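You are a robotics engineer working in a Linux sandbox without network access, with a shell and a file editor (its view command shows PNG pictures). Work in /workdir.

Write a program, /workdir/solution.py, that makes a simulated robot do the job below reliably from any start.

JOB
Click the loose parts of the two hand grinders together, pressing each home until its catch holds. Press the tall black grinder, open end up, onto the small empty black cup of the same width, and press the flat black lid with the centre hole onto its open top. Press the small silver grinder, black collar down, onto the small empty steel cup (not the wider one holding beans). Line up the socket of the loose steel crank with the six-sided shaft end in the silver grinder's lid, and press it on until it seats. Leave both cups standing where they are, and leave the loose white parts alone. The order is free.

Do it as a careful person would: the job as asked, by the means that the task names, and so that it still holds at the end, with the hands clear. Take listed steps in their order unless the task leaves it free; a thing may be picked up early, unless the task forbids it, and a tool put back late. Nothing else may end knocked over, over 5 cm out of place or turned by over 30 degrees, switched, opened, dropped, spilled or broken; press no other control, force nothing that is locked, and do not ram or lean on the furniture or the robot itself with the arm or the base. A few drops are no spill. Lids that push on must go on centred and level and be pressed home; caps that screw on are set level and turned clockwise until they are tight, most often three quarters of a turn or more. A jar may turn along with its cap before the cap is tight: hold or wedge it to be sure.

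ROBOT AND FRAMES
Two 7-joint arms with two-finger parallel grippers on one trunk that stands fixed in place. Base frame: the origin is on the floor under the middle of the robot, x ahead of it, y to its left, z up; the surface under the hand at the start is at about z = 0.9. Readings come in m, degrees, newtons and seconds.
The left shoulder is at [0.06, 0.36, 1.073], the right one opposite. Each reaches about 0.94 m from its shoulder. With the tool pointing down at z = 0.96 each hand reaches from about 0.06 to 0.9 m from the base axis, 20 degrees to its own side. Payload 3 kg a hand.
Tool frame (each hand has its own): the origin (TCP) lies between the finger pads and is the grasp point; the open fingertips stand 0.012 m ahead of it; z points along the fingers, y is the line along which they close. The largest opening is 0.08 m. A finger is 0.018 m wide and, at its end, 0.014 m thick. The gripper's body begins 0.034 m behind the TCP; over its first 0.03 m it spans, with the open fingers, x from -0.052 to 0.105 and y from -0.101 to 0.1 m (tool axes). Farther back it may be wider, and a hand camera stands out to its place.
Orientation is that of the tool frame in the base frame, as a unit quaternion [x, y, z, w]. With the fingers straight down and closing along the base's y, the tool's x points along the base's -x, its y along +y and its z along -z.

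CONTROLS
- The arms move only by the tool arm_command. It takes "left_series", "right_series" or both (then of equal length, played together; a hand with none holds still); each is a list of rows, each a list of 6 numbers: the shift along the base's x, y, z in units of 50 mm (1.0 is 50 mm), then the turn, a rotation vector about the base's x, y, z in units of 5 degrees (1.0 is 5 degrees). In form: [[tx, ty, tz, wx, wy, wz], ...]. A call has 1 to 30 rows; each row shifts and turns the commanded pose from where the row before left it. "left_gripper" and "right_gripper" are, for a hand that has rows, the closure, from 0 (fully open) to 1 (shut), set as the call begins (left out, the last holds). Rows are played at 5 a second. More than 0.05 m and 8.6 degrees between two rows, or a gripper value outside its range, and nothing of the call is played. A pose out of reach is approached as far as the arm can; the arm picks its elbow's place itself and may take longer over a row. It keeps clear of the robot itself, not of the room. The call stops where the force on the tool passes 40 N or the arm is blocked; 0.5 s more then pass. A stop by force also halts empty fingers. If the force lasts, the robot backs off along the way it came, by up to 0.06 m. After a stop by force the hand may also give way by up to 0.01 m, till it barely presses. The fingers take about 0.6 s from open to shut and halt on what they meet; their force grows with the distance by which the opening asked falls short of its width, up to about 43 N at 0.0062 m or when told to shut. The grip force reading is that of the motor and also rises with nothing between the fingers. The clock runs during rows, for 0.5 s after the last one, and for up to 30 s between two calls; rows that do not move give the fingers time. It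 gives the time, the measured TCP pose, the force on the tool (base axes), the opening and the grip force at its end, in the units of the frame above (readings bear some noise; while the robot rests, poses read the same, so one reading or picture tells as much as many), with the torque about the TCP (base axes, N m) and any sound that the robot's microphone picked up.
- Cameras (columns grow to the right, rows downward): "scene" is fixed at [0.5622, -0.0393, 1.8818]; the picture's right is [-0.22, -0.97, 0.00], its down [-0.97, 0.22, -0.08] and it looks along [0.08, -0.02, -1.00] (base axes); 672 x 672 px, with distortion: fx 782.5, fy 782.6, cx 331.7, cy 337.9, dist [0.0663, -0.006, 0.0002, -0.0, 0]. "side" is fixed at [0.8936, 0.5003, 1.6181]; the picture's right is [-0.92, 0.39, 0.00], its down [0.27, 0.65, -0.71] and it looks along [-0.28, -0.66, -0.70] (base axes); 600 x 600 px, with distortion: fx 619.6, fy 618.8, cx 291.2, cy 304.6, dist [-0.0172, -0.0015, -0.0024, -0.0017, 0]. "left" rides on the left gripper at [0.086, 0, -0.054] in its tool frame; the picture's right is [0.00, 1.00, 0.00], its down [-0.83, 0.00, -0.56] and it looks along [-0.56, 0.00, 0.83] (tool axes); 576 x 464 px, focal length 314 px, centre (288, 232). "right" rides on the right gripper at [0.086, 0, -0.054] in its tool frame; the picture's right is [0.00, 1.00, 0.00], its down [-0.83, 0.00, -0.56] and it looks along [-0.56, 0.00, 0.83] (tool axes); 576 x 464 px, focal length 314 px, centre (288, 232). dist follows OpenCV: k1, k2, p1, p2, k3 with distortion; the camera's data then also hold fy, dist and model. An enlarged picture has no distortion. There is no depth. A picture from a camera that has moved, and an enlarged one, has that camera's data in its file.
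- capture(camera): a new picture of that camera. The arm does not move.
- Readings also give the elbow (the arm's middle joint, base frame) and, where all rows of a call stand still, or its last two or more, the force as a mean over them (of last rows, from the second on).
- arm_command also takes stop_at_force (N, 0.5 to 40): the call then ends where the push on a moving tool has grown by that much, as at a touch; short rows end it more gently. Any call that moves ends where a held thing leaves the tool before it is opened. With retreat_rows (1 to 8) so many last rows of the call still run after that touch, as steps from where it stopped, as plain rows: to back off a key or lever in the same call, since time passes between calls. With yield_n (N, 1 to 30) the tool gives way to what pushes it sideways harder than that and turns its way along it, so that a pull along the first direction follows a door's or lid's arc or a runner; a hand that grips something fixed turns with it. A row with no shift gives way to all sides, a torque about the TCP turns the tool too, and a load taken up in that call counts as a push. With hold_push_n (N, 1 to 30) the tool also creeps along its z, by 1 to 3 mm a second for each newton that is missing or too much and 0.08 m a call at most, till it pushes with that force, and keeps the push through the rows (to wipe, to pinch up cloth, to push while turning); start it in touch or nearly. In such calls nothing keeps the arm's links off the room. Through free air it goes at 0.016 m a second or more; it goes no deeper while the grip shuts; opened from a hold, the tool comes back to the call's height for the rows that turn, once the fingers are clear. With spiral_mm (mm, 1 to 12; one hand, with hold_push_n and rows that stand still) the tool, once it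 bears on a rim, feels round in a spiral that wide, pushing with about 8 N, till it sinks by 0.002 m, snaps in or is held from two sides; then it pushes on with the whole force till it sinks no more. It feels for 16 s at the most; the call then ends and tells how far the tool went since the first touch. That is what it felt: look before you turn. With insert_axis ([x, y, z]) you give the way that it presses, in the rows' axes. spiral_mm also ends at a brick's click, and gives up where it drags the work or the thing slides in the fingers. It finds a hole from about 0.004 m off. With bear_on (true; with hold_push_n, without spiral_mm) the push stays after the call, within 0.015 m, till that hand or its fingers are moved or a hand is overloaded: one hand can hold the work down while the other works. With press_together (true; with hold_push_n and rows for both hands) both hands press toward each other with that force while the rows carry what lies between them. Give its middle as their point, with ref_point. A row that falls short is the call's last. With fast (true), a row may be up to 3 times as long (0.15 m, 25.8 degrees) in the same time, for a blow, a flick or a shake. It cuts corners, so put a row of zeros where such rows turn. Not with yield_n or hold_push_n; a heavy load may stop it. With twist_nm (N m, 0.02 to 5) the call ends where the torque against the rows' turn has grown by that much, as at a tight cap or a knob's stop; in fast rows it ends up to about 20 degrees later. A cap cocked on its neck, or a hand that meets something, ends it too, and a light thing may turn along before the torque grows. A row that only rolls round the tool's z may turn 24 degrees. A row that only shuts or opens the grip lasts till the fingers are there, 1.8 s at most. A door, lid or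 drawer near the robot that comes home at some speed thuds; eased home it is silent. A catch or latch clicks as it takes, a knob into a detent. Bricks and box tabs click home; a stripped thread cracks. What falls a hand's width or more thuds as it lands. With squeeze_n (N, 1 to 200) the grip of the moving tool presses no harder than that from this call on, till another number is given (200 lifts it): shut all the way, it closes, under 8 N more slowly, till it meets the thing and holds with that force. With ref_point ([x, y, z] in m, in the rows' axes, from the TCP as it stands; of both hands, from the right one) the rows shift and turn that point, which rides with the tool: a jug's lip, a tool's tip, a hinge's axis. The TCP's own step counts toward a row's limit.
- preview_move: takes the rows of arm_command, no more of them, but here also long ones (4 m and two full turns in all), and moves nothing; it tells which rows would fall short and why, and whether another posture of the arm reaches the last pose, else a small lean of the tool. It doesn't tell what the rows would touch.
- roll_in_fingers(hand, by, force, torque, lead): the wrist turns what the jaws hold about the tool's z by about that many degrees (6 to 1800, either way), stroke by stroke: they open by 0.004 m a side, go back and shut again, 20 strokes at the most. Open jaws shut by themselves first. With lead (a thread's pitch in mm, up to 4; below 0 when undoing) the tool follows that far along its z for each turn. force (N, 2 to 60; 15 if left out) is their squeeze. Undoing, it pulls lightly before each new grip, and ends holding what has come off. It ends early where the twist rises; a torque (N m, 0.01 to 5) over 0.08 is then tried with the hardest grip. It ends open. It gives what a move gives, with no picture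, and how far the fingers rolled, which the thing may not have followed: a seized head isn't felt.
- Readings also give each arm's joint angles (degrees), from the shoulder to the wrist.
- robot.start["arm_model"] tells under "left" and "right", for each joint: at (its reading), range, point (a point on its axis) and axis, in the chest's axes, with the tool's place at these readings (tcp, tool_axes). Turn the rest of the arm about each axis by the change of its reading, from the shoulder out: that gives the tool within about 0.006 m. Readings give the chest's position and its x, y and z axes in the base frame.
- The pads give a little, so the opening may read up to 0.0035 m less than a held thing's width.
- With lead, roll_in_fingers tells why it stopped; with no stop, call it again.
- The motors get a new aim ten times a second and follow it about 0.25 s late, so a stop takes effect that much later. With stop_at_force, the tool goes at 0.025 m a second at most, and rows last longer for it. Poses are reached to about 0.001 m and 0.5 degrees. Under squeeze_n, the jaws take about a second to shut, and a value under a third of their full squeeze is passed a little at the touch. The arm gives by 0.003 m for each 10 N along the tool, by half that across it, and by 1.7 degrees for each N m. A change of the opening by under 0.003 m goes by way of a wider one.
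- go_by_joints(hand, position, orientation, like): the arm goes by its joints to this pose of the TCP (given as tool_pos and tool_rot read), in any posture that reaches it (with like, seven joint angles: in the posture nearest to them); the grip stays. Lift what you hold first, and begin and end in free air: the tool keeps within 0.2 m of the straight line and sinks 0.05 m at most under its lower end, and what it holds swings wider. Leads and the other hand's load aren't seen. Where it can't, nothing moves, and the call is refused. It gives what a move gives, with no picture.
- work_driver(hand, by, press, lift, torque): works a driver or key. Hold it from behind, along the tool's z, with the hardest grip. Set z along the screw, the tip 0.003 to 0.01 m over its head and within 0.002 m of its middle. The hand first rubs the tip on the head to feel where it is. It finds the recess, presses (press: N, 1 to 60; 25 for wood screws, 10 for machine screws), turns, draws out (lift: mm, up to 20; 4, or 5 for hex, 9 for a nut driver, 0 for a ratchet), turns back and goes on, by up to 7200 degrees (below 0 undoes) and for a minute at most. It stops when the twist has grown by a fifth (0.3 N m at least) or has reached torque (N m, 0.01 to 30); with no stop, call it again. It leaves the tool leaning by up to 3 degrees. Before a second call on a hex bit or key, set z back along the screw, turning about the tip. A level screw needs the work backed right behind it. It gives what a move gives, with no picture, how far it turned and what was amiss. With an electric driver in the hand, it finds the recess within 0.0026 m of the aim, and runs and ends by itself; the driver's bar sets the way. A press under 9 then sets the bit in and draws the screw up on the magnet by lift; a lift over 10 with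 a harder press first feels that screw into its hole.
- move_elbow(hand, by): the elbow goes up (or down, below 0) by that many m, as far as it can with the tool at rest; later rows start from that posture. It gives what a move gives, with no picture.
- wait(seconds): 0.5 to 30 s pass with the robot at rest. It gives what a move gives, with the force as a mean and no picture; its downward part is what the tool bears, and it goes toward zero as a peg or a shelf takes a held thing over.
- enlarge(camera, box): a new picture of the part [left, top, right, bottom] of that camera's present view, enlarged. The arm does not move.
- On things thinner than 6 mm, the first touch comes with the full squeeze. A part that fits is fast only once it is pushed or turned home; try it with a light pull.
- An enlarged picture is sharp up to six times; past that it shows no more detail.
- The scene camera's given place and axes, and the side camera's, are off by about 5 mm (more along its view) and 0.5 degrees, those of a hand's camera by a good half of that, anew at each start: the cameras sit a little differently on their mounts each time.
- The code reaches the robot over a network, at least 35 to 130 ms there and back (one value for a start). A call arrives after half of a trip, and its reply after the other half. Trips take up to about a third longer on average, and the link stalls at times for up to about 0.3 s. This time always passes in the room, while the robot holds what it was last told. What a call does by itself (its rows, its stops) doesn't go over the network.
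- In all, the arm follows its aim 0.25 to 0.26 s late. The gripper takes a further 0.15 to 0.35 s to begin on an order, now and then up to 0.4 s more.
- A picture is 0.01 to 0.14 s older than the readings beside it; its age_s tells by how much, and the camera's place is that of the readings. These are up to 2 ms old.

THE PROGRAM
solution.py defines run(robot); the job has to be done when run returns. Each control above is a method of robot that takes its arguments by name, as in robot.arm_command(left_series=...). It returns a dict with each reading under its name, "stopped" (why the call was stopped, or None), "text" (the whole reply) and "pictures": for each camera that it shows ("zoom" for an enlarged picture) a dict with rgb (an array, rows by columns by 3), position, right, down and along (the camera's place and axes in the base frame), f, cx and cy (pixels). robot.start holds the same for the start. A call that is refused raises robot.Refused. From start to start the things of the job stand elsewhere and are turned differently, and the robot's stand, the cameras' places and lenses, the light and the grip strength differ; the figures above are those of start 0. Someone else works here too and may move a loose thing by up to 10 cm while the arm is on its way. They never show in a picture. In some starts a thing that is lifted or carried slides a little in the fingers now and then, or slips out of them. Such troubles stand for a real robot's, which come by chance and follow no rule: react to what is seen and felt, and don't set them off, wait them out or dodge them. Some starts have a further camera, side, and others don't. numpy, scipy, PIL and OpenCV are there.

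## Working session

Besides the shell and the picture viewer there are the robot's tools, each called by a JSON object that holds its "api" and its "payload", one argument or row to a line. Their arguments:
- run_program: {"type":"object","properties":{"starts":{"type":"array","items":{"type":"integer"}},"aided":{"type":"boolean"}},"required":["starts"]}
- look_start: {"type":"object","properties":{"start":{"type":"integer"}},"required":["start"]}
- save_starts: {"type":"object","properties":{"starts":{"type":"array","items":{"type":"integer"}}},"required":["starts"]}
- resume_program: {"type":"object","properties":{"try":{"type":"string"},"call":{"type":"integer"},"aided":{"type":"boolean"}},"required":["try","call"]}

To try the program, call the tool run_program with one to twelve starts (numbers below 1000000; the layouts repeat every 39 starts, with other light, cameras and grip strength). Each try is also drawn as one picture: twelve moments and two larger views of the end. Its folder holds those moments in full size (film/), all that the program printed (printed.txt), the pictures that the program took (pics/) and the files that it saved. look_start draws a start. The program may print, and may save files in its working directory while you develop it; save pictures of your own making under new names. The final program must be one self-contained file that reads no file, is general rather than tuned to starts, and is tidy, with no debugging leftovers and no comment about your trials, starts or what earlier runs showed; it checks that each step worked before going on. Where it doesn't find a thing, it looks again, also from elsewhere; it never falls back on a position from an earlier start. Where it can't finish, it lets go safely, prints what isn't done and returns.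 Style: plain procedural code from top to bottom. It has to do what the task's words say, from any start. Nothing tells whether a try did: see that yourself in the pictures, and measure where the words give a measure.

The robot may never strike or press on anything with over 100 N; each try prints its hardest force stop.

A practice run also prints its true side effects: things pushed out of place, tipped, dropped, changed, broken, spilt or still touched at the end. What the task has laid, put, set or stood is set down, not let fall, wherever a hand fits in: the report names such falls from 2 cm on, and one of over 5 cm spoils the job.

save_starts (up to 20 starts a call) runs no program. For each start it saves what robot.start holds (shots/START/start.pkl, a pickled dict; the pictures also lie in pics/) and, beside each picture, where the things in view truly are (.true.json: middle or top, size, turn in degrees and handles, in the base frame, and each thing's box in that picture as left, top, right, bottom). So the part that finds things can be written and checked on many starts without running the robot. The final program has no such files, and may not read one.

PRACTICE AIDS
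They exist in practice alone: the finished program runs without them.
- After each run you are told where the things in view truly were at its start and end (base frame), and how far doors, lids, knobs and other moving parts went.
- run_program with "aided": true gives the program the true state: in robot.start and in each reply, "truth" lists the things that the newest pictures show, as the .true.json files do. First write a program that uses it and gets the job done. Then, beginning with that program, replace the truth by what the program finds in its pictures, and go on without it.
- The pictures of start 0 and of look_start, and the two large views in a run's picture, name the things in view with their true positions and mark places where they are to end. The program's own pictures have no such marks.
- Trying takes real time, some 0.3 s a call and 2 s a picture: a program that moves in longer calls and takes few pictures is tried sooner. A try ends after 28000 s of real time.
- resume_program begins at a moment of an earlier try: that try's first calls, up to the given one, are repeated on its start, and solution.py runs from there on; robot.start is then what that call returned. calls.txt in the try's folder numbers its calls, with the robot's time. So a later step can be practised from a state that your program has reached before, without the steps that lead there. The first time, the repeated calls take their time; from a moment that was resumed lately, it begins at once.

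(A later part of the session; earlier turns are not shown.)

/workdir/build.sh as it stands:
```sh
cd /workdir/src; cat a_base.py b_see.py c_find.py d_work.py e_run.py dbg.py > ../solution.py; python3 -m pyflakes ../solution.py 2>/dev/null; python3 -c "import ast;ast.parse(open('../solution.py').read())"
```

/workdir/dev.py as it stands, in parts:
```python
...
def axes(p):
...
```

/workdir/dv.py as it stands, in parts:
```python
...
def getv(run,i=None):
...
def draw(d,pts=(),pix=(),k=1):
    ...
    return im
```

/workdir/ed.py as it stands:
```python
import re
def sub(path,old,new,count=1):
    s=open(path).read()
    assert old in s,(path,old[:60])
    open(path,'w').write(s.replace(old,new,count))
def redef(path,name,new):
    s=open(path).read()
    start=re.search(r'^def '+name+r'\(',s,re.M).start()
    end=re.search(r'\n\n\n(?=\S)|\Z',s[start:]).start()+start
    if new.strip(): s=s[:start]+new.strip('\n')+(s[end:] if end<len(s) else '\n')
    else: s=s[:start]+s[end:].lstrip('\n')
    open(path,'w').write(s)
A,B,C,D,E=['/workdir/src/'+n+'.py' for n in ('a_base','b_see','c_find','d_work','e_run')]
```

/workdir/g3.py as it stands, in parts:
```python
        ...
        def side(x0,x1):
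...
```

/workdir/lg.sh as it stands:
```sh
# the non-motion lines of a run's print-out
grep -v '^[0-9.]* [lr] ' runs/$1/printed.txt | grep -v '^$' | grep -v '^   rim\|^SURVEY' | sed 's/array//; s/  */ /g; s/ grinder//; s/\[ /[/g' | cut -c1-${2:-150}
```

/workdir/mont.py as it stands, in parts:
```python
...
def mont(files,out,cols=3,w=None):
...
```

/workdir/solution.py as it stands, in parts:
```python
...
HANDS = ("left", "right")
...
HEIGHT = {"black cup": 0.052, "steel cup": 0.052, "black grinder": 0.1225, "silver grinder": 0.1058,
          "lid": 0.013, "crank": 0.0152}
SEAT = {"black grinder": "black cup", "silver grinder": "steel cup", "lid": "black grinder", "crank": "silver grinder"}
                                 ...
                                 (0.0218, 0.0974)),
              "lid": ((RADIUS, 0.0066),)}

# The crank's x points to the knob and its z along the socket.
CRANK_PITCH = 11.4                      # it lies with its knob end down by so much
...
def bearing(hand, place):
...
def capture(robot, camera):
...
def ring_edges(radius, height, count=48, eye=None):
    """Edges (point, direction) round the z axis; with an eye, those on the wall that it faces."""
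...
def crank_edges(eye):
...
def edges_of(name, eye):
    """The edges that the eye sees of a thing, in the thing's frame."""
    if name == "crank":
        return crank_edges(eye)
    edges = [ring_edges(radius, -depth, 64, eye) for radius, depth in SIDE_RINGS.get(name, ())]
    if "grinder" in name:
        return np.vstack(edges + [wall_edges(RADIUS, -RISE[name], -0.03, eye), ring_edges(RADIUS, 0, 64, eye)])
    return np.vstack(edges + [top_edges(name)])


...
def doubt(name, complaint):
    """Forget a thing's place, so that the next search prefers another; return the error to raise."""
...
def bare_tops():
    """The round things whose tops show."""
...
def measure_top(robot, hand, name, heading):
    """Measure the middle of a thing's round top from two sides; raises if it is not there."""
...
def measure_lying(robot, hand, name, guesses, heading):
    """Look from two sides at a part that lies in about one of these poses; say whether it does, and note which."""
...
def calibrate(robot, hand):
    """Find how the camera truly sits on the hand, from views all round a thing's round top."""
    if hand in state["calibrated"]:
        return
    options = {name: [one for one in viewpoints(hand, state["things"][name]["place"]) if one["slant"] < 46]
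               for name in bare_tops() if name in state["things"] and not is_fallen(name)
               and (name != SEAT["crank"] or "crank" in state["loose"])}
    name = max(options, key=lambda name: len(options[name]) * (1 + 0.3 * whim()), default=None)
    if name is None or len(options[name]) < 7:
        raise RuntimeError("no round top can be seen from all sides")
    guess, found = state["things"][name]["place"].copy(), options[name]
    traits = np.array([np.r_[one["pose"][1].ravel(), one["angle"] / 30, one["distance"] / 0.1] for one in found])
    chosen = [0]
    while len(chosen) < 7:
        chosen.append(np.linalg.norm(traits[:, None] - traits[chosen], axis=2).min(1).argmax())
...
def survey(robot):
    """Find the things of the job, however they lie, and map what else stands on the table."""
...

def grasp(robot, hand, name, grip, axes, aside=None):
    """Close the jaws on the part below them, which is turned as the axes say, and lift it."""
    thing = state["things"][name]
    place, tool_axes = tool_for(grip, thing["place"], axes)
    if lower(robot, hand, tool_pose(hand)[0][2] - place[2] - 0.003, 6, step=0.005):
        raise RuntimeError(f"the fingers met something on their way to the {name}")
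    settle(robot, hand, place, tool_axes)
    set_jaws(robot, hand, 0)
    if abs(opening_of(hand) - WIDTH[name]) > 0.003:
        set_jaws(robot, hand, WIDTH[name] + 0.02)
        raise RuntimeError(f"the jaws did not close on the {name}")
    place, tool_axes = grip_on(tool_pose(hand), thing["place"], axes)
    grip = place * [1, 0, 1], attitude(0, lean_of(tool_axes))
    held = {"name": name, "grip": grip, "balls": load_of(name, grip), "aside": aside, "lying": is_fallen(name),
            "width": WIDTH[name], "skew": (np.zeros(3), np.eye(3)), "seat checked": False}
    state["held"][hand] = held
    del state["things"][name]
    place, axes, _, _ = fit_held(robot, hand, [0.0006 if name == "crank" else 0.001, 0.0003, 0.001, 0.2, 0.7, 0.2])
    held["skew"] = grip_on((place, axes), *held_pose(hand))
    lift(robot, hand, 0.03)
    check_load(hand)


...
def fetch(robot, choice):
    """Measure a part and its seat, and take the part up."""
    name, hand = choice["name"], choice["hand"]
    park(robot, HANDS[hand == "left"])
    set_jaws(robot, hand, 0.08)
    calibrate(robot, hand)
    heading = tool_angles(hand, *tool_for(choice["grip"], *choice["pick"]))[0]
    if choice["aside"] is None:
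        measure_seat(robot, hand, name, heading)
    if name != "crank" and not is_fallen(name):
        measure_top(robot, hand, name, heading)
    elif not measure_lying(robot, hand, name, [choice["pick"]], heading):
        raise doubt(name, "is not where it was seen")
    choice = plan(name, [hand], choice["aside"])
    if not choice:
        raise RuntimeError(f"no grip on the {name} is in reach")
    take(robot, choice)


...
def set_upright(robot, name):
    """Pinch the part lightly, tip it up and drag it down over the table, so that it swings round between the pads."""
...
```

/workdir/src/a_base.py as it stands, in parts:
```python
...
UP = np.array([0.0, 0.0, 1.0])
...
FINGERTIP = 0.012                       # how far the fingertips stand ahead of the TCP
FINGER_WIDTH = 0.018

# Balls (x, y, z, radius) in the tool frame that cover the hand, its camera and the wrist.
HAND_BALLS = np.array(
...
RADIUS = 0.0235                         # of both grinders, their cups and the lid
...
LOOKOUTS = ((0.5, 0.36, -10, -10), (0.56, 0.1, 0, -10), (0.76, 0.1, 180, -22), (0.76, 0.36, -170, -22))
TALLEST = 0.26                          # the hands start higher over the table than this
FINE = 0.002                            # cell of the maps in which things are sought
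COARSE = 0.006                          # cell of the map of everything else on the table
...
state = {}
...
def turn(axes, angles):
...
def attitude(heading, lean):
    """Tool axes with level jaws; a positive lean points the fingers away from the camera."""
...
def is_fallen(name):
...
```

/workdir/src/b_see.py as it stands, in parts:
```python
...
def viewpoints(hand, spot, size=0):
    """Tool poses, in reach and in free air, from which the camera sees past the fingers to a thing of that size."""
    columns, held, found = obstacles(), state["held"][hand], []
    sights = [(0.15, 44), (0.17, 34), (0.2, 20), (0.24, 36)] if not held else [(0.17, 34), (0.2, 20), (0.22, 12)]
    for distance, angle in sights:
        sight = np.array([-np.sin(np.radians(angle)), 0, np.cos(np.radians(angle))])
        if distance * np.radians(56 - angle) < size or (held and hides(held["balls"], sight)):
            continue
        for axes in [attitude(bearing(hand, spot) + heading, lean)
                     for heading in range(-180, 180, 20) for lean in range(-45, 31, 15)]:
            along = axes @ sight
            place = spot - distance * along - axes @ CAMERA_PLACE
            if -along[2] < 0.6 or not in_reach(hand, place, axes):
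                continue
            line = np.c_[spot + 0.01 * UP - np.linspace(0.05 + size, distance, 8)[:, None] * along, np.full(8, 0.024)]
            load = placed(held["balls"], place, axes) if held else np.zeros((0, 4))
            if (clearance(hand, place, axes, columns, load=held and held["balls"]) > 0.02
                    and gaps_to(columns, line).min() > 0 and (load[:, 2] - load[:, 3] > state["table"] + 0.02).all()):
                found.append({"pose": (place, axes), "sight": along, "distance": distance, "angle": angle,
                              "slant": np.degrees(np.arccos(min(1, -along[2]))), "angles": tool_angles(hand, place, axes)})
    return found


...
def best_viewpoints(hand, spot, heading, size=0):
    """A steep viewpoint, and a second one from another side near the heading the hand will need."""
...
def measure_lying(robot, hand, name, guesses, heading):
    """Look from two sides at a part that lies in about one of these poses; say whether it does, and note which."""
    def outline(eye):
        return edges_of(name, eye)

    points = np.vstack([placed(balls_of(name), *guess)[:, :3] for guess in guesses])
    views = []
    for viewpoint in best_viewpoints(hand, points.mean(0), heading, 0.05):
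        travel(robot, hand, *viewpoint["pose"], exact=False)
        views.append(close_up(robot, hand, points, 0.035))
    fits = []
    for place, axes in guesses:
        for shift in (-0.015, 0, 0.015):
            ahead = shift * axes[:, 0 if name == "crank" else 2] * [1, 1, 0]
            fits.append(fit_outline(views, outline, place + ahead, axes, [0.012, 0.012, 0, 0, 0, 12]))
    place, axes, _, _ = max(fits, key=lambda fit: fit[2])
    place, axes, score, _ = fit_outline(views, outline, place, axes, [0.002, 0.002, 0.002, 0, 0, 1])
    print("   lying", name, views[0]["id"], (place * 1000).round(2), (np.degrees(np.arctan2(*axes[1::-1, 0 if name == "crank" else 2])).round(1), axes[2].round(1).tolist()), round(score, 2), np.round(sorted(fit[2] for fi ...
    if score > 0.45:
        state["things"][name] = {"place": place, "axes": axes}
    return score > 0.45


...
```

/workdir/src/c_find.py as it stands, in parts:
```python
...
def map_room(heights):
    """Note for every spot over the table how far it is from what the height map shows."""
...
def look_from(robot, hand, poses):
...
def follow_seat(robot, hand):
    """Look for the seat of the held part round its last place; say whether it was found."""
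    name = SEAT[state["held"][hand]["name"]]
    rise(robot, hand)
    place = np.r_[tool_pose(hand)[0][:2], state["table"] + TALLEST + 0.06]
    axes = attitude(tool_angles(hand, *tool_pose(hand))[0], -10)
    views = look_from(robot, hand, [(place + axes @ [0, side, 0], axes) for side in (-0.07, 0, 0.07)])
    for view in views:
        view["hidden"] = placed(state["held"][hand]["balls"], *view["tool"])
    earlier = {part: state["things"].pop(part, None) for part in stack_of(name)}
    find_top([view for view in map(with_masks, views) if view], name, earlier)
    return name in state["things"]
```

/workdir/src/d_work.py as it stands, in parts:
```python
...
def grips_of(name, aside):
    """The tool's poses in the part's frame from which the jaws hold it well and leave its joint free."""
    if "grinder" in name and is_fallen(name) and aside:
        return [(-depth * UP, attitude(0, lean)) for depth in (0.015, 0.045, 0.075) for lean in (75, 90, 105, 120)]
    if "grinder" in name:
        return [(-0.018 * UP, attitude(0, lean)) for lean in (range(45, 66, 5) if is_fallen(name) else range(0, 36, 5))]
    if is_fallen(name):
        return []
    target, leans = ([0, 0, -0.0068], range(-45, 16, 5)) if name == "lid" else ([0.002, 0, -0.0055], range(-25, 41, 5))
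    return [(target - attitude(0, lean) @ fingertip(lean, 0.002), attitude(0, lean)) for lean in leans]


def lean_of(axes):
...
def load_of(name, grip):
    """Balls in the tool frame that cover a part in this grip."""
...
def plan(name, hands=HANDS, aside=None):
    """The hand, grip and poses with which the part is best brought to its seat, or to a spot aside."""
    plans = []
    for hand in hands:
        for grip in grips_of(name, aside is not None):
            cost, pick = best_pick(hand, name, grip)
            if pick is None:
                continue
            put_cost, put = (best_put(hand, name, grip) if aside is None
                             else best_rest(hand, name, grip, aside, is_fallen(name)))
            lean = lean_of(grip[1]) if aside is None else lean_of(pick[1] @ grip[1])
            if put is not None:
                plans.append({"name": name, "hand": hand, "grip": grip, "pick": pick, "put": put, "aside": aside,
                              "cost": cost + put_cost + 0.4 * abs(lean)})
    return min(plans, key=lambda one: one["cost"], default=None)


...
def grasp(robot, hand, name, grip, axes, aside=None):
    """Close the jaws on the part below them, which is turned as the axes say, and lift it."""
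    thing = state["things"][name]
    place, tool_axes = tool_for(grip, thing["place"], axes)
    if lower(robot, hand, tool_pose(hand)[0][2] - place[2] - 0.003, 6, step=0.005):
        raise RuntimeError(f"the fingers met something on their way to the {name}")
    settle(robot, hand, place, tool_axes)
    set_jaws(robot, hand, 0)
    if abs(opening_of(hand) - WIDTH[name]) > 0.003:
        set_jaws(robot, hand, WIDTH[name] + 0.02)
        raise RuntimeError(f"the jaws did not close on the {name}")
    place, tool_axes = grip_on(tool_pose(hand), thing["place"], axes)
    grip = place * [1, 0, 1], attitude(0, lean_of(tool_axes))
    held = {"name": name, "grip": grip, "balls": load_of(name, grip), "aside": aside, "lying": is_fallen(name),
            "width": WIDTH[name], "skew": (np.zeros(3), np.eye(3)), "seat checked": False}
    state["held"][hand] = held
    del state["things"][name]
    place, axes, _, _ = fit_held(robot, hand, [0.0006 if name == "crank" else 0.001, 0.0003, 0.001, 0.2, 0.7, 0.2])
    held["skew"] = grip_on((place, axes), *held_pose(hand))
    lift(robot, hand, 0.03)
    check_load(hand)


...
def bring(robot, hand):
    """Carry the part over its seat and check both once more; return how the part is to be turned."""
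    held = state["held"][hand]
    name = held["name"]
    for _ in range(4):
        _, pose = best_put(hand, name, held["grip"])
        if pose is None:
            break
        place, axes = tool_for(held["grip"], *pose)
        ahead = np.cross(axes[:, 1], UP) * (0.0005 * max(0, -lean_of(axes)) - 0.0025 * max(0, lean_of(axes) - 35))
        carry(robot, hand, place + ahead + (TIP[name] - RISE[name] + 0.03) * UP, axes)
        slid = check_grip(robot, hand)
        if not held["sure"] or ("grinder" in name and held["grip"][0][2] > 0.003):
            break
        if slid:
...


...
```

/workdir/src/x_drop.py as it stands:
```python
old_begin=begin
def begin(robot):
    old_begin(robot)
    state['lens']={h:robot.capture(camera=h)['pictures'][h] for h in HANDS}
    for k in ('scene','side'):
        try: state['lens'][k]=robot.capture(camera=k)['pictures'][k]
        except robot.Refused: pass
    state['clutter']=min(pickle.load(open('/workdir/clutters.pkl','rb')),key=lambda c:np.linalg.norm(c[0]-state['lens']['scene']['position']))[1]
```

```bash
cd /workdir; sed -n 580,602p runs/026_start5/printed.txt | cut -c1-250; python3 -c "
from dv import *
r='026_start5'
import re
mont([draw(getv(r,i)) for i in (57,58,27,28)],'t.png',2)
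"
```

```text
PLAN silver grinder right 55 29 1091 None
2294.2 r 0.592 -0.0737 0.9974 [48.3 -0.  -0.4] F 0.0 -0.2 -0.8 T 0.03 0.0 -0.01 g 0.0793 e [-0.6  0.4  0.7] {'squeeze_n': 200, 'right_gripper': 0.0}  
2298.7 r 0.7889 -0.2635 1.0028 [146.   -0.1  44.6] F 0.0 0.2 0.0 T 0.0 -0.04 -0.01 g 0.0793 e [-0.3  0.6  0.2]   
   rim 235 [ 810.1  -277.92   23.35] 1.0
2301.9 r 0.8179 -0.2804 1.0394 [166.2   0.   -0.1] F -0.1 0.4 -0.3 T -0.01 -0.01 -0.02 g 0.0793 e [-0.8 -0.3  1. ]   
   rim 236 [ 810.13 -278.12   23.38] 0.95
   top steel cup [ 810.08 -278.01  951.89   23.38] 0.117
2305.0 r 0.6646 -0.2145 1.0033 [172.3  -0.   29.7] F 0.0 0.2 0.3 T 0.01 0.0 -0.04 g 0.0793 e [-0.4  0.3 -0. ]   
2307.3 r 0.6043 -0.1707 1.0058 [152.3  -0.1  44.5] F -0.2 -0.1 -0.3 T 0.01 -0.03 -0.01 g 0.0793 e [-1.2 -0.8 -0. ]   
   lying silver grinder 237 [ 654.15 -199.27  923.59] (np.float64(156.0), [-1.0, 0.0, 0.0]) 0.56 [0.53 0.53 0.53]
2315.0 r 0.6712 -0.208 0.9686 [155.9  -0.1  34.9] F -0.6 -0.1 0.3 T 0.02 0.01 0.04 g 0.0793 e [ 0.6 -1.4  0. ]   
2316.6 r 0.6712 -0.208 0.9686 [155.9  -0.1  34.9] F 1.0 -0.1 0.0 T 0.05 -0.01 0.02 g 0.067 e [ 0.4 -0.9  0. ] {'squeeze_n': 200, 'right_gripper': 0.16625000000000012}  
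   again silver grinder 239 [0.13 0.09 0.  ] 0.0 0.56 0.53
2319.8 r 0.6707 -0.207 0.9254 [156.   -0.   34.9] F -0.5 -0.2 -0.1 T -0.01 0.02 0.01 g 0.067 e [-0.1  0.1 -1.2] {'stop_at_force': 6}  
2320.9 r 0.6711 -0.206 0.9232 [155.9  -0.1  34.9] F -0.1 -0.1 -0.9 T 0.03 0.03 0.01 g 0.067 e [ 0.5  0.6 -0.4]   
2322.3 r 0.6716 -0.2064 0.9235 [155.9  -0.1  34.9] F 0.4 -0.2 0.2 T 0.0 -0.01 0.03 g 0.067 e [ 1.   0.2 -0.1]   
2323.7 r 0.6708 -0.2068 0.923 [155.9  -0.1  34.9] F 0.2 0.4 -0.1 T 0.02 -0.02 0.01 g 0.067 e [ 0.2 -0.2 -0.6]   
2325.4 r 0.6708 -0.2068 0.923 [155.9  -0.1  34.9] F -0.7 0.0 0.4 T -0.01 -0.03 0.01 g 0.0466 e [ 0.1 -0.1 -0.4] {'squeeze_n': 200, 'right_gripper': 1.0}  ['heard: pop']
   grip silver grinder 240 tip [ 0.2  -0.23 -0.34] turn [0.  0.3 0. ] 0.46 0.35 []
2328.0 r 0.6708 -0.2065 0.9521 [155.9  -0.1  34.9] F -0.6 0.1 -0.9 T 0.02 0.03 0.01 g 0.0466 e [ 0.1  0.2 -1.3]   
2329.9 r 0.6697 -0.2065 1.0526 [156.    0.3  34.9] F -0.2 0.5 0.1 T -0.01 0.0 0.04 g 0.0 e [-91.7  81.9 -37.3]  stopped in row 7 (right hand): the held thing left the tool; the commanded pose is now the measured one 
ERR the silver grinder slipped out of the fingers
2332.2 r 0.6706 -0.206 1.1889 [156.    0.3  34.8] F -0.5 -0.3 -0.6 T 0.01 -0.03 0.01 g 0.0 e [ 0.9  0.5 -1. ]   
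```

View /workdir/t.png

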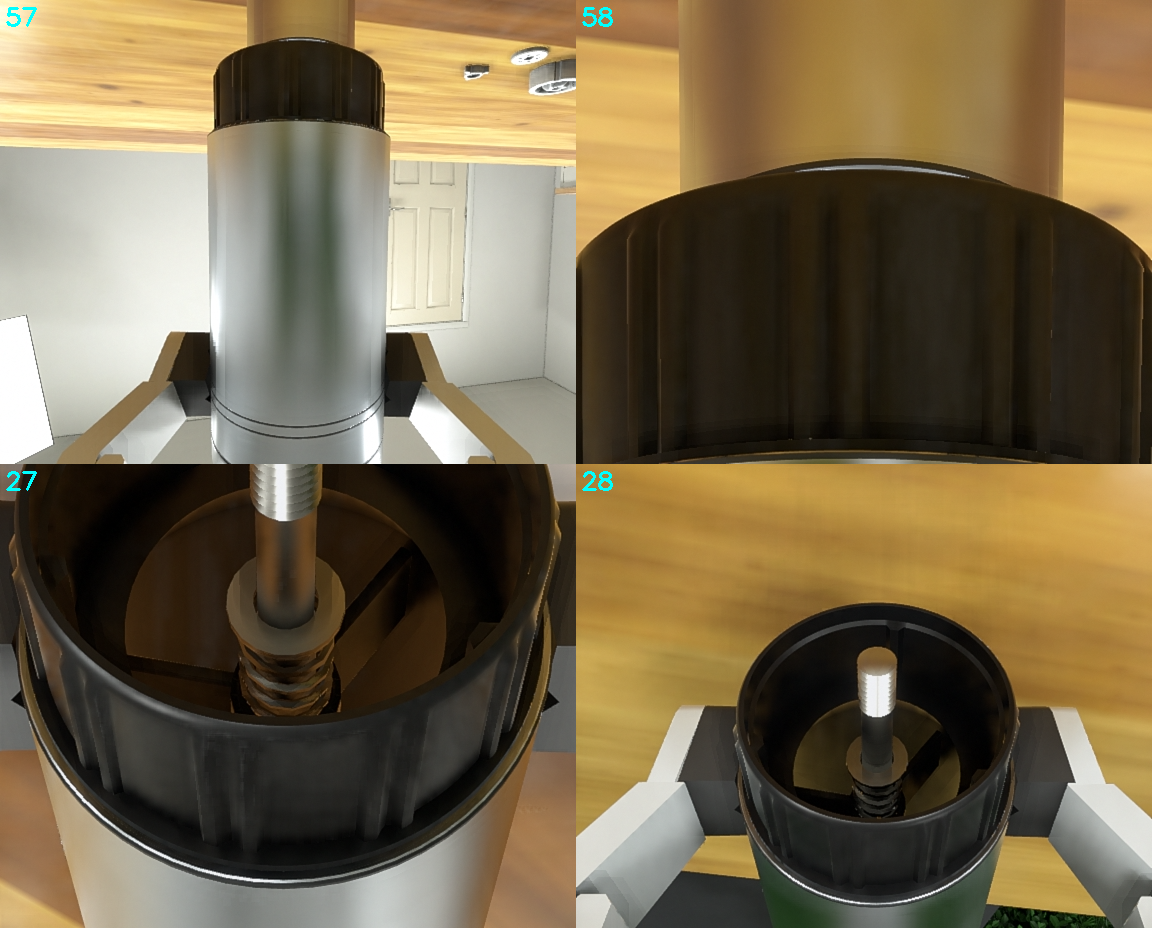

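```bash
cd /workdir; cp -r src src_old4; cat > /tmp/e1.py <<'EOF'
from ed import *
sub(D,'''        return [(-0.018 * UP, attitude(0, lean)) for lean in (range(45, 66, 5) if is_fallen(name) else range(0, 36, 5))]
''','''        leans = np.arange(50, 71, 5) if is_fallen(name) else np.arange(0, 36, 5)
        depths = np.minimum((PALM - RADIUS * np.sin(np.radians(leans))) / np.cos(np.radians(leans)), 0.027)
        return [(-depth * UP, attitude(0, lean)) for depth, lean in zip(depths, leans)]
''')
sub(D,"for depth in (0.015, 0.045, 0.075) for lean in (75, 90, 105, 120)]","for depth in (0.025, 0.045, 0.07) for lean in (75, 90, 105)]")
sub(A,"FINGER_WIDTH = 0.018\n","FINGER_WIDTH = 0.018\nPALM = 0.031                            # how far behind the TCP a held thing may reach\n")
sub(D,'''"cost": cost + put_cost + 0.4 * abs(lean)})''','''"cost": cost + put_cost + 0.4 * abs(lean) + 3 * max(0, -5 - lean) * (name == "crank")})''')
sub(D,'''"seat checked": False}''','''"seat checked": is_fallen(name)}''')
sub(D,'''np.cross(axes[:, 1], UP) * (0.0005 * max(0, -lean_of(axes)) - 0.0025 * max(0, lean_of(axes) - 35))''','''np.cross(axes[:, 1], UP) * 0.0005 * max(0, -lean_of(axes))''')
sub(B,'''    sights = [(0.15, 44), (0.17, 34), (0.2, 20), (0.24, 36)] if not held else [(0.17, 34), (0.2, 20), (0.22, 12)]
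    for distance, angle in sights:
        sight = np.array([-np.sin(np.radians(angle)), 0, np.cos(np.radians(angle))])
''','''    for distance, angle, aside in LOADED_SIGHTS if held else SIGHTS:
        sight = turn("xy", [aside, -angle])[:, 2]
''')
sub(A,'''TALLEST = 0.26 ''','''# Lines of sight of a hand camera: length, angle from the tool's z towards the fingers, and angle to the side.
SIGHTS = ((0.15, 44, 0), (0.17, 34, 0), (0.2, 20, 0), (0.24, 36, 0))
LOADED_SIGHTS = ((0.17, 34, 0), (0.2, 20, 0), (0.22, 12, 0), (0.21, 25, -26), (0.21, 25, 26))
TALLEST = 0.26 ''')
sub(B,'''    if score > 0.45:
        state["things"][name] = {"place": place, "axes": axes}
    return score > 0.45''','''    if score > 0.42:
        state["things"][name] = {"place": place, "axes": axes}
    return score > 0.42''')
sub(C,'''    views = look_from(robot, hand, [(place + axes @ [0, side, 0], axes) for side in (-0.07, 0, 0.07)])''','''    sides = (-0.17, -0.1, 0.1, 0.17) if "cup" in name else (-0.07, 0, 0.07)
    views = look_from(robot, hand, [(place + axes @ [0, side, 0], axes) for side in sides])''')
EOF
python3 /tmp/e1.py; cat > /tmp/t1.py <<'EOF'
from dv import *
for vid in (57,):
    d=getv('026_start5',vid); state.update(d['rest']); map_room(d['rest']['heights']*COARSE); state['random']=np.random.default_rng(0)
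    spot=state['things']['steel cup']['place']
    for L in (0,15,30,55,70):
        g=(-0.022*UP,attitude(0,L)); state['held']['right']['balls']=load_of('silver grinder',g)
        f=viewpoints('right',spot); print(L,len(f),sorted({(o['distance'],o['angle']) for o in f}), [(o['angles'].round(),round(o['slant'])) for o in best_viewpoints('right',spot,0)] if f else '')
EOF
cp /tmp/t1.py t1.py; python3 t1.py; cat ft.py | head -40
```

```text
0 101 [(0.21, 25), (0.22, 12)] [(array([-94.,   0.,  15.]), 3), (array([-14.,   0., -15.]), 27)]
15 101 [(0.21, 25), (0.22, 12)] [(array([146.,   0.,  15.]), 3), (array([-14.,   0.,   0.]), 35)]
30 61 [(0.21, 25)] [(array([86.,  0., 30.]), 26), (array([  6.,   0., -15.]), 46)]
55 61 [(0.21, 25)] [(array([66.,  0., 15.]), 28), (array([  6.,   0., -15.]), 46)]
70 61 [(0.21, 25)] [(array([-74.,   0.,  15.]), 28), (array([  6.,   0., -15.]), 46)]
from dv import *
import time
RUNS=sorted(glob.glob('runs/02[01]_start*'))
def load(run,phase):
    fs=sorted(glob.glob(run+'/view_*.pkl')); n=len(fs)//2
    vs=[with_masks(getv(f)) for f in fs[phase*n:phase*n+n]]
    state.update(calibrated=set(),table=0.9,mount={h:np.zeros(6) for h in HANDS},things={},held={h:None for h in HANDS},loose=set(SEAT))
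    state['outline']=table_outline(vs)
    return vs,pickle.load(open(run+'/things0.pkl','rb'))
if __name__=='__main__':
  for run in RUNS:
    vs,T=load(run,0); t=time.time(); out=[]
    for h,names in ((0.013,['lid']),(0.052,['black cup','steel cup']),(0.1058,['silver grinder']),(0.1225,['black grinder'])):
        S,sh=ring_map(vs,h); G=level_grid(*AREA,0,FINE); o=[]
        for k in range(len(names)+1):
            i=np.unravel_index(S.argmax(),S.shape); p=G[i]
            n=min(T,key=lambda n:np.linalg.norm((T[n]['place']-p)[:2])); e=np.linalg.norm((T[n]['place']-p)[:2])
            o.append(f"{n[:7] if e<0.03 else p[:2].round(2)} {e*1000 if e<0.03 else 0:.0f} {S[i]:.2f}/{sh[i]:.2f}")
            S[np.linalg.norm(G-p,axis=2)<0.04]=0
        out.append(', '.join(o))
    print(run[-7:],' | '.join(out),round(time.time()-t,1))
```

```bash
cd /workdir; cat > /tmp/e1.py <<'EOF'
from ed import *
sub(A,'''              "lid": ((RADIUS, 0.0066),)}
''','''              "lid": ((RADIUS, 0.0066),)}
UNDER_RINGS = ((RADIUS, 0.0066), (0.0205, 0.013), (0.0187, 0.013))   # those that show on an upturned lid
''')
sub(B,'''        return crank_edges(eye)
    edges = [ring_edges(radius, -depth, 64, eye)''','''        return crank_edges(eye)
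    if name == "lid" and eye[2] < 0:
        return np.vstack([ring_edges(radius, -depth) for radius, depth in UNDER_RINGS])
    edges = [ring_edges(radius, -depth, 64, eye)''')
sub(D,'''    if name != "crank" and not is_fallen(name):
        measure_top(robot, hand, name, heading)
    elif not measure_lying(robot, hand, name, [choice["pick"]], heading):
        raise doubt(name, "is not where it was seen")
    choice = plan''','''    measure_part(robot, hand, name, heading)
    choice = plan''')
sub(D,'''def grasp(robot''','''def measure_part(robot, hand, name, heading):
    """Measure a loose part; a lid that does not show its top is turned over if it shows its underside."""
    place, axes = state["things"][name]["place"], state["things"][name]["axes"]
    if name == "crank" or is_fallen(name):
        if not measure_lying(robot, hand, name, [(place, axes)], heading):
            raise doubt(name, "is not where it was seen")
        return
    try:
        measure_top(robot, hand, name, heading)
    except RuntimeError:
        if name == "lid" and measure_lying(robot, hand, name, [(place - HEIGHT[name] * UP, turn("x", 180))], heading):
            set_upright(robot, name)
        raise


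def grasp(robot''')
EOF
python3 /tmp/e1.py; cat > src/x_t7.py <<'EOF'
def run(robot):
    begin(robot)
    global find_lying
    find_lying=lambda *a: None
    for k in range(3):
        survey(robot)
        if 'lid' not in state['things']: break
        p=state['things']['lid']['place']; hand=HANDS[int(p[1]<0)]
        calibrate(robot,hand)
        try:
            measure_part(robot,hand,'lid',bearing(hand,p)); print('UPRIGHT'); break
        except RuntimeError as e: print('ERR',e); capture(robot,hand)
    print(' '*3000)
EOF
sh build.sh; cat src/x_drop.py src/x_t7.py >> solution.py
```

```text
(no output)
```

{"api": "resume_program", "payload": {
  "try": "021_start1",
  "call": 79
}}

```text
start 1: the program crashed; ended at 244 s after 40 calls; force stops 0; side effects: grinder tipped; grinder crank tipped; tall grinder tipped; grinder crank was dropped, not set down; tall grinder lid was dropped, not set down; picture: runs/027_start1/film.png
truly, at the start (base frame, m): tall grinder catch cup middle [0.67, 0.304, 0.926], turned -69.0 degrees; tall coffee grinder middle [0.81, 0.01, 0.973], turned 90.0 degrees; small grinder catch cup middle [0.698, -0.343, 0.926], turned 19.0 degrees; small grinder hex drive middle [0.79, -0.25, 0.998], turned 90.0 degrees; small grinder lid middle [0.79, -0.25, 1.0], turned 90.0 degrees; small grinder crank handle middle [0.66, -0.131, 0.902], turned 90.0 degrees; small coffee grinder middle [0.79, -0.25, 0.961], turned 90.0 degrees; small grinder crank knob middle [0.66, -0.08, 0.923], turned to -0.0 degrees (shut 0.0, open 360.0); plunger middle [0.699, 0.455, 1.023], turned 110.0 degrees; tall grinder shaft middle [0.81, 0.01, 0.957], turned to -0.0 degrees (shut 0.0, open 360.0); tall grinder lid middle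 [0.77, 0.28, 0.906], turned 90.0 degrees; tall grinder ring burr middle [0.81, 0.01, 0.918], turned 90.0 degrees; tall grinder cone burr middle [0.81, 0.01, 0.918], turned 90.0 degrees; coffee press middle [0.69, 0.48, 0.986], turned 110.0 degrees; glass succulent planter middle [0.69, -0.56, 0.942], turned 90.0 degrees
truly, at the end (base frame, m): tall grinder catch cup middle [0.693, 0.358, 0.926], turned -68.0 degrees; tall coffee grinder middle [0.706, 0.069, 0.924], turned 61.0 degrees; small grinder catch cup middle [0.698, -0.343, 0.926], turned 19.0 degrees; plunger middle [0.699, 0.455, 1.023], turned 110.0 degrees; coffee press middle [0.69, 0.48, 0.986], turned 110.0 degrees; tall grinder lid middle [0.828, 0.242, 0.906], turned 28.0 degrees; tall grinder click washer middle [0.762, 0.039, 0.924], turned 61.0 degrees; tall grinder adjustment nut middle [0.768, 0.038, 0.923], turned 61.0 degrees; kitchen scale middle [0.99, 0.36, 0.909], turned 90.0 degrees; white cupping bowl middle [0.92, 0.6, 0.929], turned 90.0 degrees; small grinder crank knob middle [0.605, -0.091, 0.911], turned to -11.2 degrees (shut 0.0, open 360.0); spent grounds tub middle [0.69, 0.73, 0.955], turned 90.0 degrees; steel dosing cup middle [1.05, 0.17, 0.93], turned 90.0 degrees
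truly, parts that move: small grinder crank knob turns from 0 (shut) to 360 (open) degrees: -0 at the start, -11.2 to 0.1 on the way, -11.2 at the end; tall grinder shaft turns from 0 (shut) to 360 (open) degrees: -0 at the start, -0 to -0 on the way, -0 at the end; small grinder shaft turns from 0 (shut) to 360 (open) degrees: -0 at the start, -0 to -0 on the way, -0 at the end
]   
186.3 r 0.3806 -0.3606 1.2479 [0.1 0.  0. ] F -0.2 -0.1 -0.2 T 0.0 -0.02 0.01 g 0.0798 e [ 0.  -0.1  0. ] {'squeeze_n': 200, 'right_gripper': 0.0}  
188.5 r 0.4998 -0.36 1.247 [9.8 0.1 9.8] F -0.3 -0.2 0.2 T 0.01 -0.03 0.01 g 0.0798 e [-0.2  0.   2. ]   
191.6 r 0.5605 -0.1015 1.2468 [-0.1 -0.2 10. ] F 0.3 0.8 0.4 T -0.01 -0.02 0.03 g 0.0798 e [ 0.5 -1.5  1.8]   
198.1 r 0.76 -0.1013 1.2461 [179.8  -0.   22.3] F 0.5 0.2 0.2 T 0.03 0.01 0.0 g 0.0798 e [ 0.  -1.3  1.1]   
201.1 r 0.7593 -0.3606 1.245 [170.1  -0.3  22. ] F -0.1 -0.3 -0.1 T -0.01 -0.02 -0.01 g 0.0798 e [-0.7 -0.6  0. ]   
207.2 r 0.3787 -0.3592 1.2489 [-0.2  0.2  0.1] F 0.9 0.0 0.5 T 0.0 0.0 -0.02 g 0.0798 e [-1.3  0.8 -1.1]   
   found black cup [0.672 0.308 0.952] 0.48 0.08
   found steel cup [ 0.698 -0.342  0.952] 0.4 0.54
   found lid [0.826 0.242 0.913] 0.4 0.49
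   found silver grinder [ 0.4   -0.72   1.006] 0.0 1.06
   found black grinder [ 0.4   -0.72   1.022] 0.0 0.0
220.6 l 0.667 0.2915 1.0059 [75.1  0.3  0.2] F 0.2 0.3 -0.6 T 0.02 0.01 0.03 g 0.0802 e [-0.4  1.   0.5]   
   rim 11 [684.3  313.35  22.46] 0.12
223.6 l 0.6577 0.2966 1.0859 [ 35.3   0.2 -14.8] F 0.3 -0.2 0.0 T -0.02 -0.01 0.01 g 0.0802 e [-0.  -1.4  0.4]   
   rim 12 [667.99 331.5   21.97] 0.16
226.7 l 0.6173 0.3143 1.0913 [-4.9  0.4 -0.2] F 0.4 0.5 0.7 T 0.02 0.01 0.0 g 0.0802 e [ 0.1  1.6 -0.4]   
   rim 13 [ 807.38 -959.82 1299.45] 0.01
232.6 l 0.6961 0.2587 1.076 [-65.    0.2  15.3] F 0.9 0.6 -0.1 T 0.04 0.04 -0.01 g 0.0802 e [ 2.2 -2.6 -0.3]   
   rim 14 [674.33 309.15  23.5 ] 0.0
235.4 l 0.6736 0.2819 1.0024 [-85.1   0.1  45.3] F 0.8 -0.9 -0.2 T -0.01 0.0 -0.02 g 0.0802 e [-0.6 -1.2 -0.2]   
   rim 15 [673.6  302.52  23.5 ] 0.0
238.9 l 0.6303 0.2791 1.0764 [-145.2    0.5   15.3] F 0.5 0.4 -0.7 T 0.01 0.0 -0.03 g 0.0802 e [0.5 0.8 0.1]   
   rim 16 [680.65 308.83  23.5 ] 0.0
243.5 l 0.6476 0.3114 1.0011 [-184.8    0.1   45.3] F -0.8 -0.2 0.0 T -0.01 -0.01 -0.02 g 0.0802 e [ 0.5  1.3 -1.5]   
   rim 17 [673.62 304.02  23.5 ] 0.0
Traceback (most recent call last):
  File "solution.py", line 1671, in run
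    calibrate(robot,hand)
    ~~~~~~~~~^^^^^^^^^^^^
  File "solution.py", line 810, in calibrate
    raise doubt(name, "is not where it was seen")
RuntimeError: the black cup is not where it was seen
```

```bash
cd /workdir; cat > src/x_t7.py <<'EOF'
def run(robot):
    begin(robot)
    global find_lying
    find_lying=lambda *a: None
    for k in range(4):
        try:
            survey(robot)
            if 'lid' not in state['things']: break
            p=state['things']['lid']['place']; hand=HANDS[int(p[1]<0)]
            calibrate(robot,hand)
            measure_part(robot,hand,'lid',bearing(hand,p)); print('UPRIGHT'); break
        except RuntimeError as e: print('ERR',e); capture(robot,'left')
    print(' '*3000)
EOF
sh build.sh; cat src/x_drop.py src/x_t7.py >> solution.py
```

```text
(no output)
```

{"api": "resume_program", "payload": {
  "try": "021_start1",
  "call": 79
}}

```text
start 1: the program ran to its end; ended at 345 s after 83 calls; force stops 0; side effects: grinder tipped; grinder crank tipped; tall grinder tipped; grinder crank was dropped, not set down; tall grinder lid was dropped, not set down; picture: runs/028_start1/film.png
truly, at the start (base frame, m): tall grinder catch cup middle [0.67, 0.304, 0.926], turned -69.0 degrees; tall coffee grinder middle [0.81, 0.01, 0.973], turned 90.0 degrees; small grinder catch cup middle [0.698, -0.343, 0.926], turned 19.0 degrees; small grinder hex drive middle [0.79, -0.25, 0.998], turned 90.0 degrees; small grinder lid middle [0.79, -0.25, 1.0], turned 90.0 degrees; small grinder crank handle middle [0.66, -0.131, 0.902], turned 90.0 degrees; small coffee grinder middle [0.79, -0.25, 0.961], turned 90.0 degrees; small grinder crank knob middle [0.66, -0.08, 0.923], turned to -0.0 degrees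 (shut 0.0, open 360.0); plunger middle [0.699, 0.455, 1.023], turned 110.0 degrees; tall grinder shaft middle [0.81, 0.01, 0.957], turned to -0.0 degrees (shut 0.0, open 360.0); tall grinder lid middle [0.77, 0.28, 0.906], turned 90.0 degrees; tall grinder ring burr middle [0.81, 0.01, 0.918], turned 90.0 degrees; tall grinder cone burr middle [0.81, 0.01, 0.918], turned 90.0 degrees; coffee press middle [0.69, 0.48, 0.986], turned 110.0 degrees; glass succulent planter middle [0.69, -0.56, 0.942], turned 90.0 degrees
truly, at the end (base frame, m): tall grinder catch cup middle [0.693, 0.358, 0.926], turned -68.0 degrees; tall coffee grinder middle [0.706, 0.069, 0.924], turned 61.0 degrees; small grinder catch cup middle [0.698, -0.343, 0.926], turned 19.0 degrees; tall grinder lid middle [0.828, 0.242, 0.906], turned 28.0 degrees; tall grinder click washer middle [0.762, 0.039, 0.924], turned 61.0 degrees; tall grinder adjustment nut middle [0.768, 0.038, 0.923], turned 61.0 degrees; plunger middle [0.699, 0.455, 1.023], turned 110.0 degrees; kitchen scale middle [0.99, 0.36, 0.909], turned 90.0 degrees; coffee press middle [0.69, 0.48, 0.986], turned 110.0 degrees; steel dosing cup middle [1.05, 0.17, 0.93], turned 90.0 degrees; small grinder ring burr middle [0.943, -0.096, 0.907], turned -12.0 degrees; small grinder cone burr middle [0.943, -0.096, 0.908], turned 110.0 degrees; white cupping bowl middle [0.92, 0.6, 0.929], turned 90.0 degrees; small grinder crank knob middle [0.605, -0.091, 0.911], turned to -11.2 degrees (shut 0.0, open 360.0); small grinder click washer middle [0.926, -0.141, 0.902], turned 105.0 degrees; small grinder crank handle middle [0.633, -0.139, 0.909], turned 86.0 degrees
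truly, parts that move: small grinder crank knob turns from 0 (shut) to 360 (open) degrees: -0 at the start, -11.2 to -0 on the way, -11.2 at the end; tall grinder shaft turns from 0 (shut) to 360 (open) degrees: -0 at the start, -0 to -0 on the way, -0 at the end; small grinder shaft turns from 0 (shut) to 360 (open) degrees: -0 at the start, -0 to -0 on the way, -0 at the end
```

```bash
cd /workdir; sh lg.sh 028_start1 130 | grep -v found; grep -A40 'lying lid' runs/028_start1/printed.txt | head -45 | cut -c1-170
```

```text
ERR the black cup is not where it was seen
 cal left lid [827.72 242.28 907.18 23.77 -2.32 1.02 2.3 3.49 -0.99 0.78] 0.291
 top lid [827.54 242.35 907.56 23.73] 0.138
UPRIGHT
 
```

```bash
cd /workdir; cat > /tmp/e1.py <<'EOF'
from ed import *
sub(B,'''               for name in bare_tops() if name in state["things"] and not is_fallen(name)
               and (name != SEAT["crank"] or "crank" in state["loose"])}''','''               for name in bare_tops() if name in state["things"] and not is_fallen(name)
               and name not in state["loose"] & {"lid"} and (name != SEAT["crank"] or "crank" in state["loose"])}''')
EOF
python3 /tmp/e1.py; sh build.sh; cat src/x_drop.py src/x_t7.py >> solution.py
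```

```text
(no output)
```

{"api": "resume_program", "payload": {
  "try": "021_start1",
  "call": 79
}}

```text
start 1: the program ran to its end; ended at 468 s after 134 calls; force stops 0; side effects: grinder tipped; grinder crank tipped; tall grinder tipped; grinder crank was dropped, not set down; tall grinder lid was dropped, not set down; picture: runs/029_start1/film.png
truly, at the start (base frame, m): tall grinder catch cup middle [0.67, 0.304, 0.926], turned -69.0 degrees; tall coffee grinder middle [0.81, 0.01, 0.973], turned 90.0 degrees; small grinder catch cup middle [0.698, -0.343, 0.926], turned 19.0 degrees; small grinder hex drive middle [0.79, -0.25, 0.998], turned 90.0 degrees; small grinder lid middle [0.79, -0.25, 1.0], turned 90.0 degrees; small grinder crank handle middle [0.66, -0.131, 0.902], turned 90.0 degrees; small coffee grinder middle [0.79, -0.25, 0.961], turned 90.0 degrees; small grinder crank knob middle [0.66, -0.08, 0.923], turned to -0.0 degrees (shut 0.0, open 360.0); plunger middle [0.699, 0.455, 1.023], turned 110.0 degrees; tall grinder shaft middle [0.81, 0.01, 0.957], turned to -0.0 degrees (shut 0.0, open 360.0); tall grinder lid middle [0.77, 0.28, 0.906], turned 90.0 degrees; tall grinder ring burr middle [0.81, 0.01, 0.918], turned 90.0 degrees; tall grinder cone burr middle [0.81, 0.01, 0.918], turned 90.0 degrees; coffee press middle [0.69, 0.48, 0.986], turned 110.0 degrees; glass succulent planter middle [0.69, -0.56, 0.942], turned 90.0 degrees
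truly, at the end (base frame, m): tall grinder catch cup middle [0.693, 0.358, 0.926], turned -68.0 degrees; tall coffee grinder middle [0.706, 0.069, 0.924], turned 61.0 degrees; small grinder catch cup middle [0.698, -0.343, 0.926], turned 19.0 degrees; tall grinder lid middle [0.75, 0.221, 0.906], turned 16.0 degrees; tall grinder click washer middle [0.762, 0.039, 0.924], turned 61.0 degrees; tall grinder adjustment nut middle [0.768, 0.038, 0.923], turned 61.0 degrees; coffee press middle [0.69, 0.48, 0.986], turned 110.0 degrees; plunger middle [0.699, 0.455, 1.023], turned 110.0 degrees; kitchen scale middle [0.99, 0.36, 0.909], turned 90.0 degrees; steel dosing cup middle [1.05, 0.17, 0.93], turned 90.0 degrees; small grinder crank knob middle [0.605, -0.091, 0.911], turned to -11.2 degrees (shut 0.0, open 360.0); small grinder ring burr middle [0.943, -0.096, 0.907], turned -12.0 degrees; small grinder cone burr middle [0.943, -0.096, 0.908], turned 110.0 degrees; small grinder crank handle middle [0.633, -0.139, 0.909], turned 86.0 degrees; small grinder click washer middle [0.926, -0.141, 0.902], turned 105.0 degrees; white cupping bowl middle [0.92, 0.6, 0.929], turned 90.0 degrees
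truly, parts that move: small grinder crank knob turns from 0 (shut) to 360 (open) degrees: -0 at the start, -11.2 to -0 on the way, -11.2 at the end; tall grinder shaft turns from 0 (shut) to 360 (open) degrees: -0 at the start, -0 to -0 on the way, -0 at the end; small grinder shaft turns from 0 (shut) to 360 (open) degrees: -0 at the start, -0 to -0 on the way, -0 at the end; kitchen scale tare button slides from 0 (shut) to 2 (open) mm: -0 at the start, -0 to -0 on the way, -0 at the end
```

```bash
cd /workdir; sh lg.sh 029_start1 130 | grep -v found; grep -A32 'lying lid' runs/029_start1/printed.txt | head -33 | cut -c1-170
```

```text
ERR the black cup is not where it was seen
 cal left black cup [692.94 357.87 951.41 23.66 -2.72 0.56 2.74 -0.6 -0.87 2.83] 0.258
 top lid [827.68 242.42 907.43 23.64] 0.11
 lying lid 38 [822.13 240.79 898.47] (np.float64(-91.4), [0.0, 0.0, -1.0]) 0.43 [0.43 0.43 0.43]
 again lid 40 [1.87 0.66 0. ] 2.4 0.38 0.26
 top lid [750.25 221.16 912.06 23.28] 0.166
UPRIGHT
 
   lying lid 38 [822.13 240.79 898.47] (np.float64(-91.4), [0.0, 0.0, -1.0]) 0.43 [0.43 0.43 0.43]
362.8 l 0.8207 0.2375 0.9614 [-120.    -0.2   30. ] F 0.5 0.2 0.1 T 0.0 0.02 0.02 g 0.0802 e [ 0.1 -0.7  0.5]   
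364.5 l 0.8207 0.2374 0.9614 [-120.    -0.2   30. ] F -0.7 0.5 1.3 T -0.01 -0.01 0.02 g 0.062 e [ 0.  -0.5  0.3] {'squeeze_n': 200, 'left_gripper': 0.22875}  
   again lid 40 [1.87 0.66 0.  ] 2.4 0.38 0.26
367.7 l 0.82 0.2377 0.9156 [-120.    -0.2   30. ] F 0.0 0.0 1.0 T 0.0 0.03 0.0 g 0.062 e [-0.7 -0.2 -0.5] {'stop_at_force': 6}  
370.3 l 0.8201 0.2377 0.9158 [-120.    -0.2   30. ] F 0.7 0.1 -0.2 T 0.01 0.01 0.0 g 0.0456 e [-0.6 -0.2 -0.3] {'squeeze_n': 12, 'left_gripper': 1.0}  
372.0 l 0.8205 0.2384 0.9453 [-120.    -0.2   30. ] F -0.3 0.1 1.0 T -0.01 -0.02 0.01 g 0.0456 e [-0.2  0.5 -0.8]   
378.6 l 0.8081 0.2117 1.0174 [-12.3  -0.2 -30. ] F -0.3 0.0 0.1 T 0.01 0.0 -0.01 g 0.0456 e [-0.8  2.1 -0.1]   
380.4 l 0.8093 0.2103 0.9464 [-12.4  -0.1 -29.8] F -0.5 0.2 0.0 T -0.01 0.02 -0.03 g 0.0456 e [0.4 0.7 1.4]   
381.9 l 0.8018 0.2118 0.9377 [-12.4  -0.1 -29.8] F 0.1 -0.2 -0.6 T 0.02 0.01 0.01 g 0.0456 e [ 0.6  0.3 -7.9] {'hold_push_n': 4, 'insert_axis': [0, 0, -1]}  
383.5 l 0.7936 0.2133 0.9355 [-12.3  -0.1 -30.1] F 0.6 0.1 4.1 T -0.02 -0.06 0.01 g 0.0456 e [-0.4 -0.2 -2.2] {'hold_push_n': 4, 'insert_axis': [0, 0, -1]}  
385.1 l 0.7855 0.2153 0.9344 [-12.4  -0.1 -30.1] F 0.9 0.3 3.7 T 0.02 -0.1 0.01 g 0.0456 e [-0.3  0.3 -1.1] {'hold_push_n': 4, 'insert_axis': [0, 0, -1]}  
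386.6 l 0.7776 0.2166 0.9336 [-12.3  -0.1 -30.1] F 0.6 -0.4 3.7 T 0.01 -0.04 0.04 g 0.0457 e [-0.1 -0.4 -0.8] {'hold_push_n': 4, 'insert_axis': [0, 0, -1]}  
388.2 l 0.7695 0.2178 0.9313 [-12.4  -0.1 -30. ] F 0.8 0.7 1.8 T 0.0 -0.04 0.0 g 0.0457 e [-0.3 -0.5 -2.3] {'hold_push_n': 4, 'insert_axis': [0, 0, -1]}  
389.8 l 0.7615 0.2189 0.9289 [-12.4  -0.1 -30. ] F -0.1 0.7 1.4 T 0.01 -0.05 0.01 g 0.0457 e [-0.2 -0.6 -2.4] {'hold_push_n': 4, 'insert_axis': [0, 0, -1]}  
391.3 l 0.7538 0.2206 0.9263 [-12.3  -0.  -30.1] F 0.5 1.8 2.2 T 0.03 -0.07 0.02 g 0.0457 e [ 0.1  0.  -2.6] {'hold_push_n': 4, 'insert_axis': [0, 0, -1]}  
392.9 l 0.7454 0.2218 0.9231 [-12.4  -0.2 -30. ] F 0.1 0.1 1.8 T -0.03 -0.05 0.02 g 0.0457 e [-0.6 -0.5 -3.2] {'hold_push_n': 4, 'insert_axis': [0, 0, -1]}  
394.4 l 0.7376 0.2237 0.9197 [-12.3  -0.2 -29.9] F -0.4 -0.9 -0.2 T 0.01 0.02 0.01 g 0.0457 e [ 0.   0.2 -3.4] {'hold_push_n': 4, 'insert_axis': [0, 0, -1]}  
396.2 l 0.7376 0.2236 0.9196 [-12.4  -0.1 -29.8] F 0.2 -0.6 -0.5 T 0.0 0.02 0.0 g 0.0619 e [ 0.  -0.1 -0.1] {'squeeze_n': 200, 'left_gripper': 0.22875}  
ERR the lid has been turned over and has to be found again
400.0 l 0.7366 0.2235 1.1903 [-12.4  -0.1 -29.8] F 0.5 -0.3 0.3 T 0.02 0.01 -0.03 g 0.0619 e [-1.  -0.1  0.3]   
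403.8 l 0.3799 0.3599 1.2472 [ 0.3  0.2 -0.2] F -0.1 0.4 0.1 T 0.0 0.04 0.0 g 0.0619 e [-0.1 -0.1 -2.8]   
405.8 l 0.3795 0.3603 1.2472 [ 0.3  0.2 -0.1] F -0.5 0.0 0.0 T 0.01 0.02 0.03 g 0.08 e [-0.5  0.3 -1.7] {'squeeze_n': 200, 'left_gripper': 0.0}  
408.0 l 0.501 0.3612 1.2451 [-10.   -0.1   9.8] F -0.2 0.0 -0.7 T -0.03 0.01 -0.01 g 0.08 e [1.  1.2 0.1]   
411.1 l 0.5587 0.0994 1.2458 [-0.   0.   9.9] F 0.9 0.1 0.2 T 0.01 0.0 0.0 g 0.08 e [-1.3 -0.6  0.8]   
417.5 l 0.7597 0.0989 1.246 [-180.     0.2   22.1] F -0.5 -0.4 -0.9 T 0.01 0.04 0.0 g 0.08 e [-0.3 -1.1  1. ]   
420.6 l 0.7591 0.3592 1.2477 [-170.2    0.5   21.8] F -0.4 0.3 -0.6 T -0.01 0.0 -0.03 g 0.08 e [-0.9 -0.8  2.7]   
426.7 l 0.3801 0.36 1.2506 [ 0.   0.2 -0.3] F -0.3 0.6 0.3 T 0.01 0.03 0.01 g 0.08 e [0.1 0.  0.6]   
428.0 r 0.3799 -0.3607 1.249 [ 0.1 -0.1  0. ] F -0.4 0.2 0.6 T 0.0 -0.01 0.0 g 0.0798 e [-0.1 -0.4 -0.6] {'squeeze_n': 200, 'right_gripper': 0.0}  
430.2 r 0.5001 -0.3585 1.2427 [ 9.8 -0.1  9.9] F 0.5 -0.8 0.0 T 0.01 -0.01 0.01 g 0.0798 e [ 0.1  1.5 -2.3]   
433.3 r 0.5614 -0.1015 1.2446 [-0.2 -0.2 10. ] F -0.5 -0.5 -0.1 T 0.03 -0.02 0.01 g 0.0798 e [ 1.4 -1.5 -0.4]   
439.7 r 0.7604 -0.1016 1.2455 [179.8  -0.   22.3] F 0.4 0.3 0.7 T 0.05 0.04 -0.04 g 0.0798 e [ 0.4 -1.6  0.5]   
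442.8 r 0.7604 -0.3597 1.2462 [170.1  -0.3  22.2] F -0.4 -0.1 -0.1 T -0.03 0.03 -0.01 g 0.0798 e [0.4 0.3 1.2]   
```

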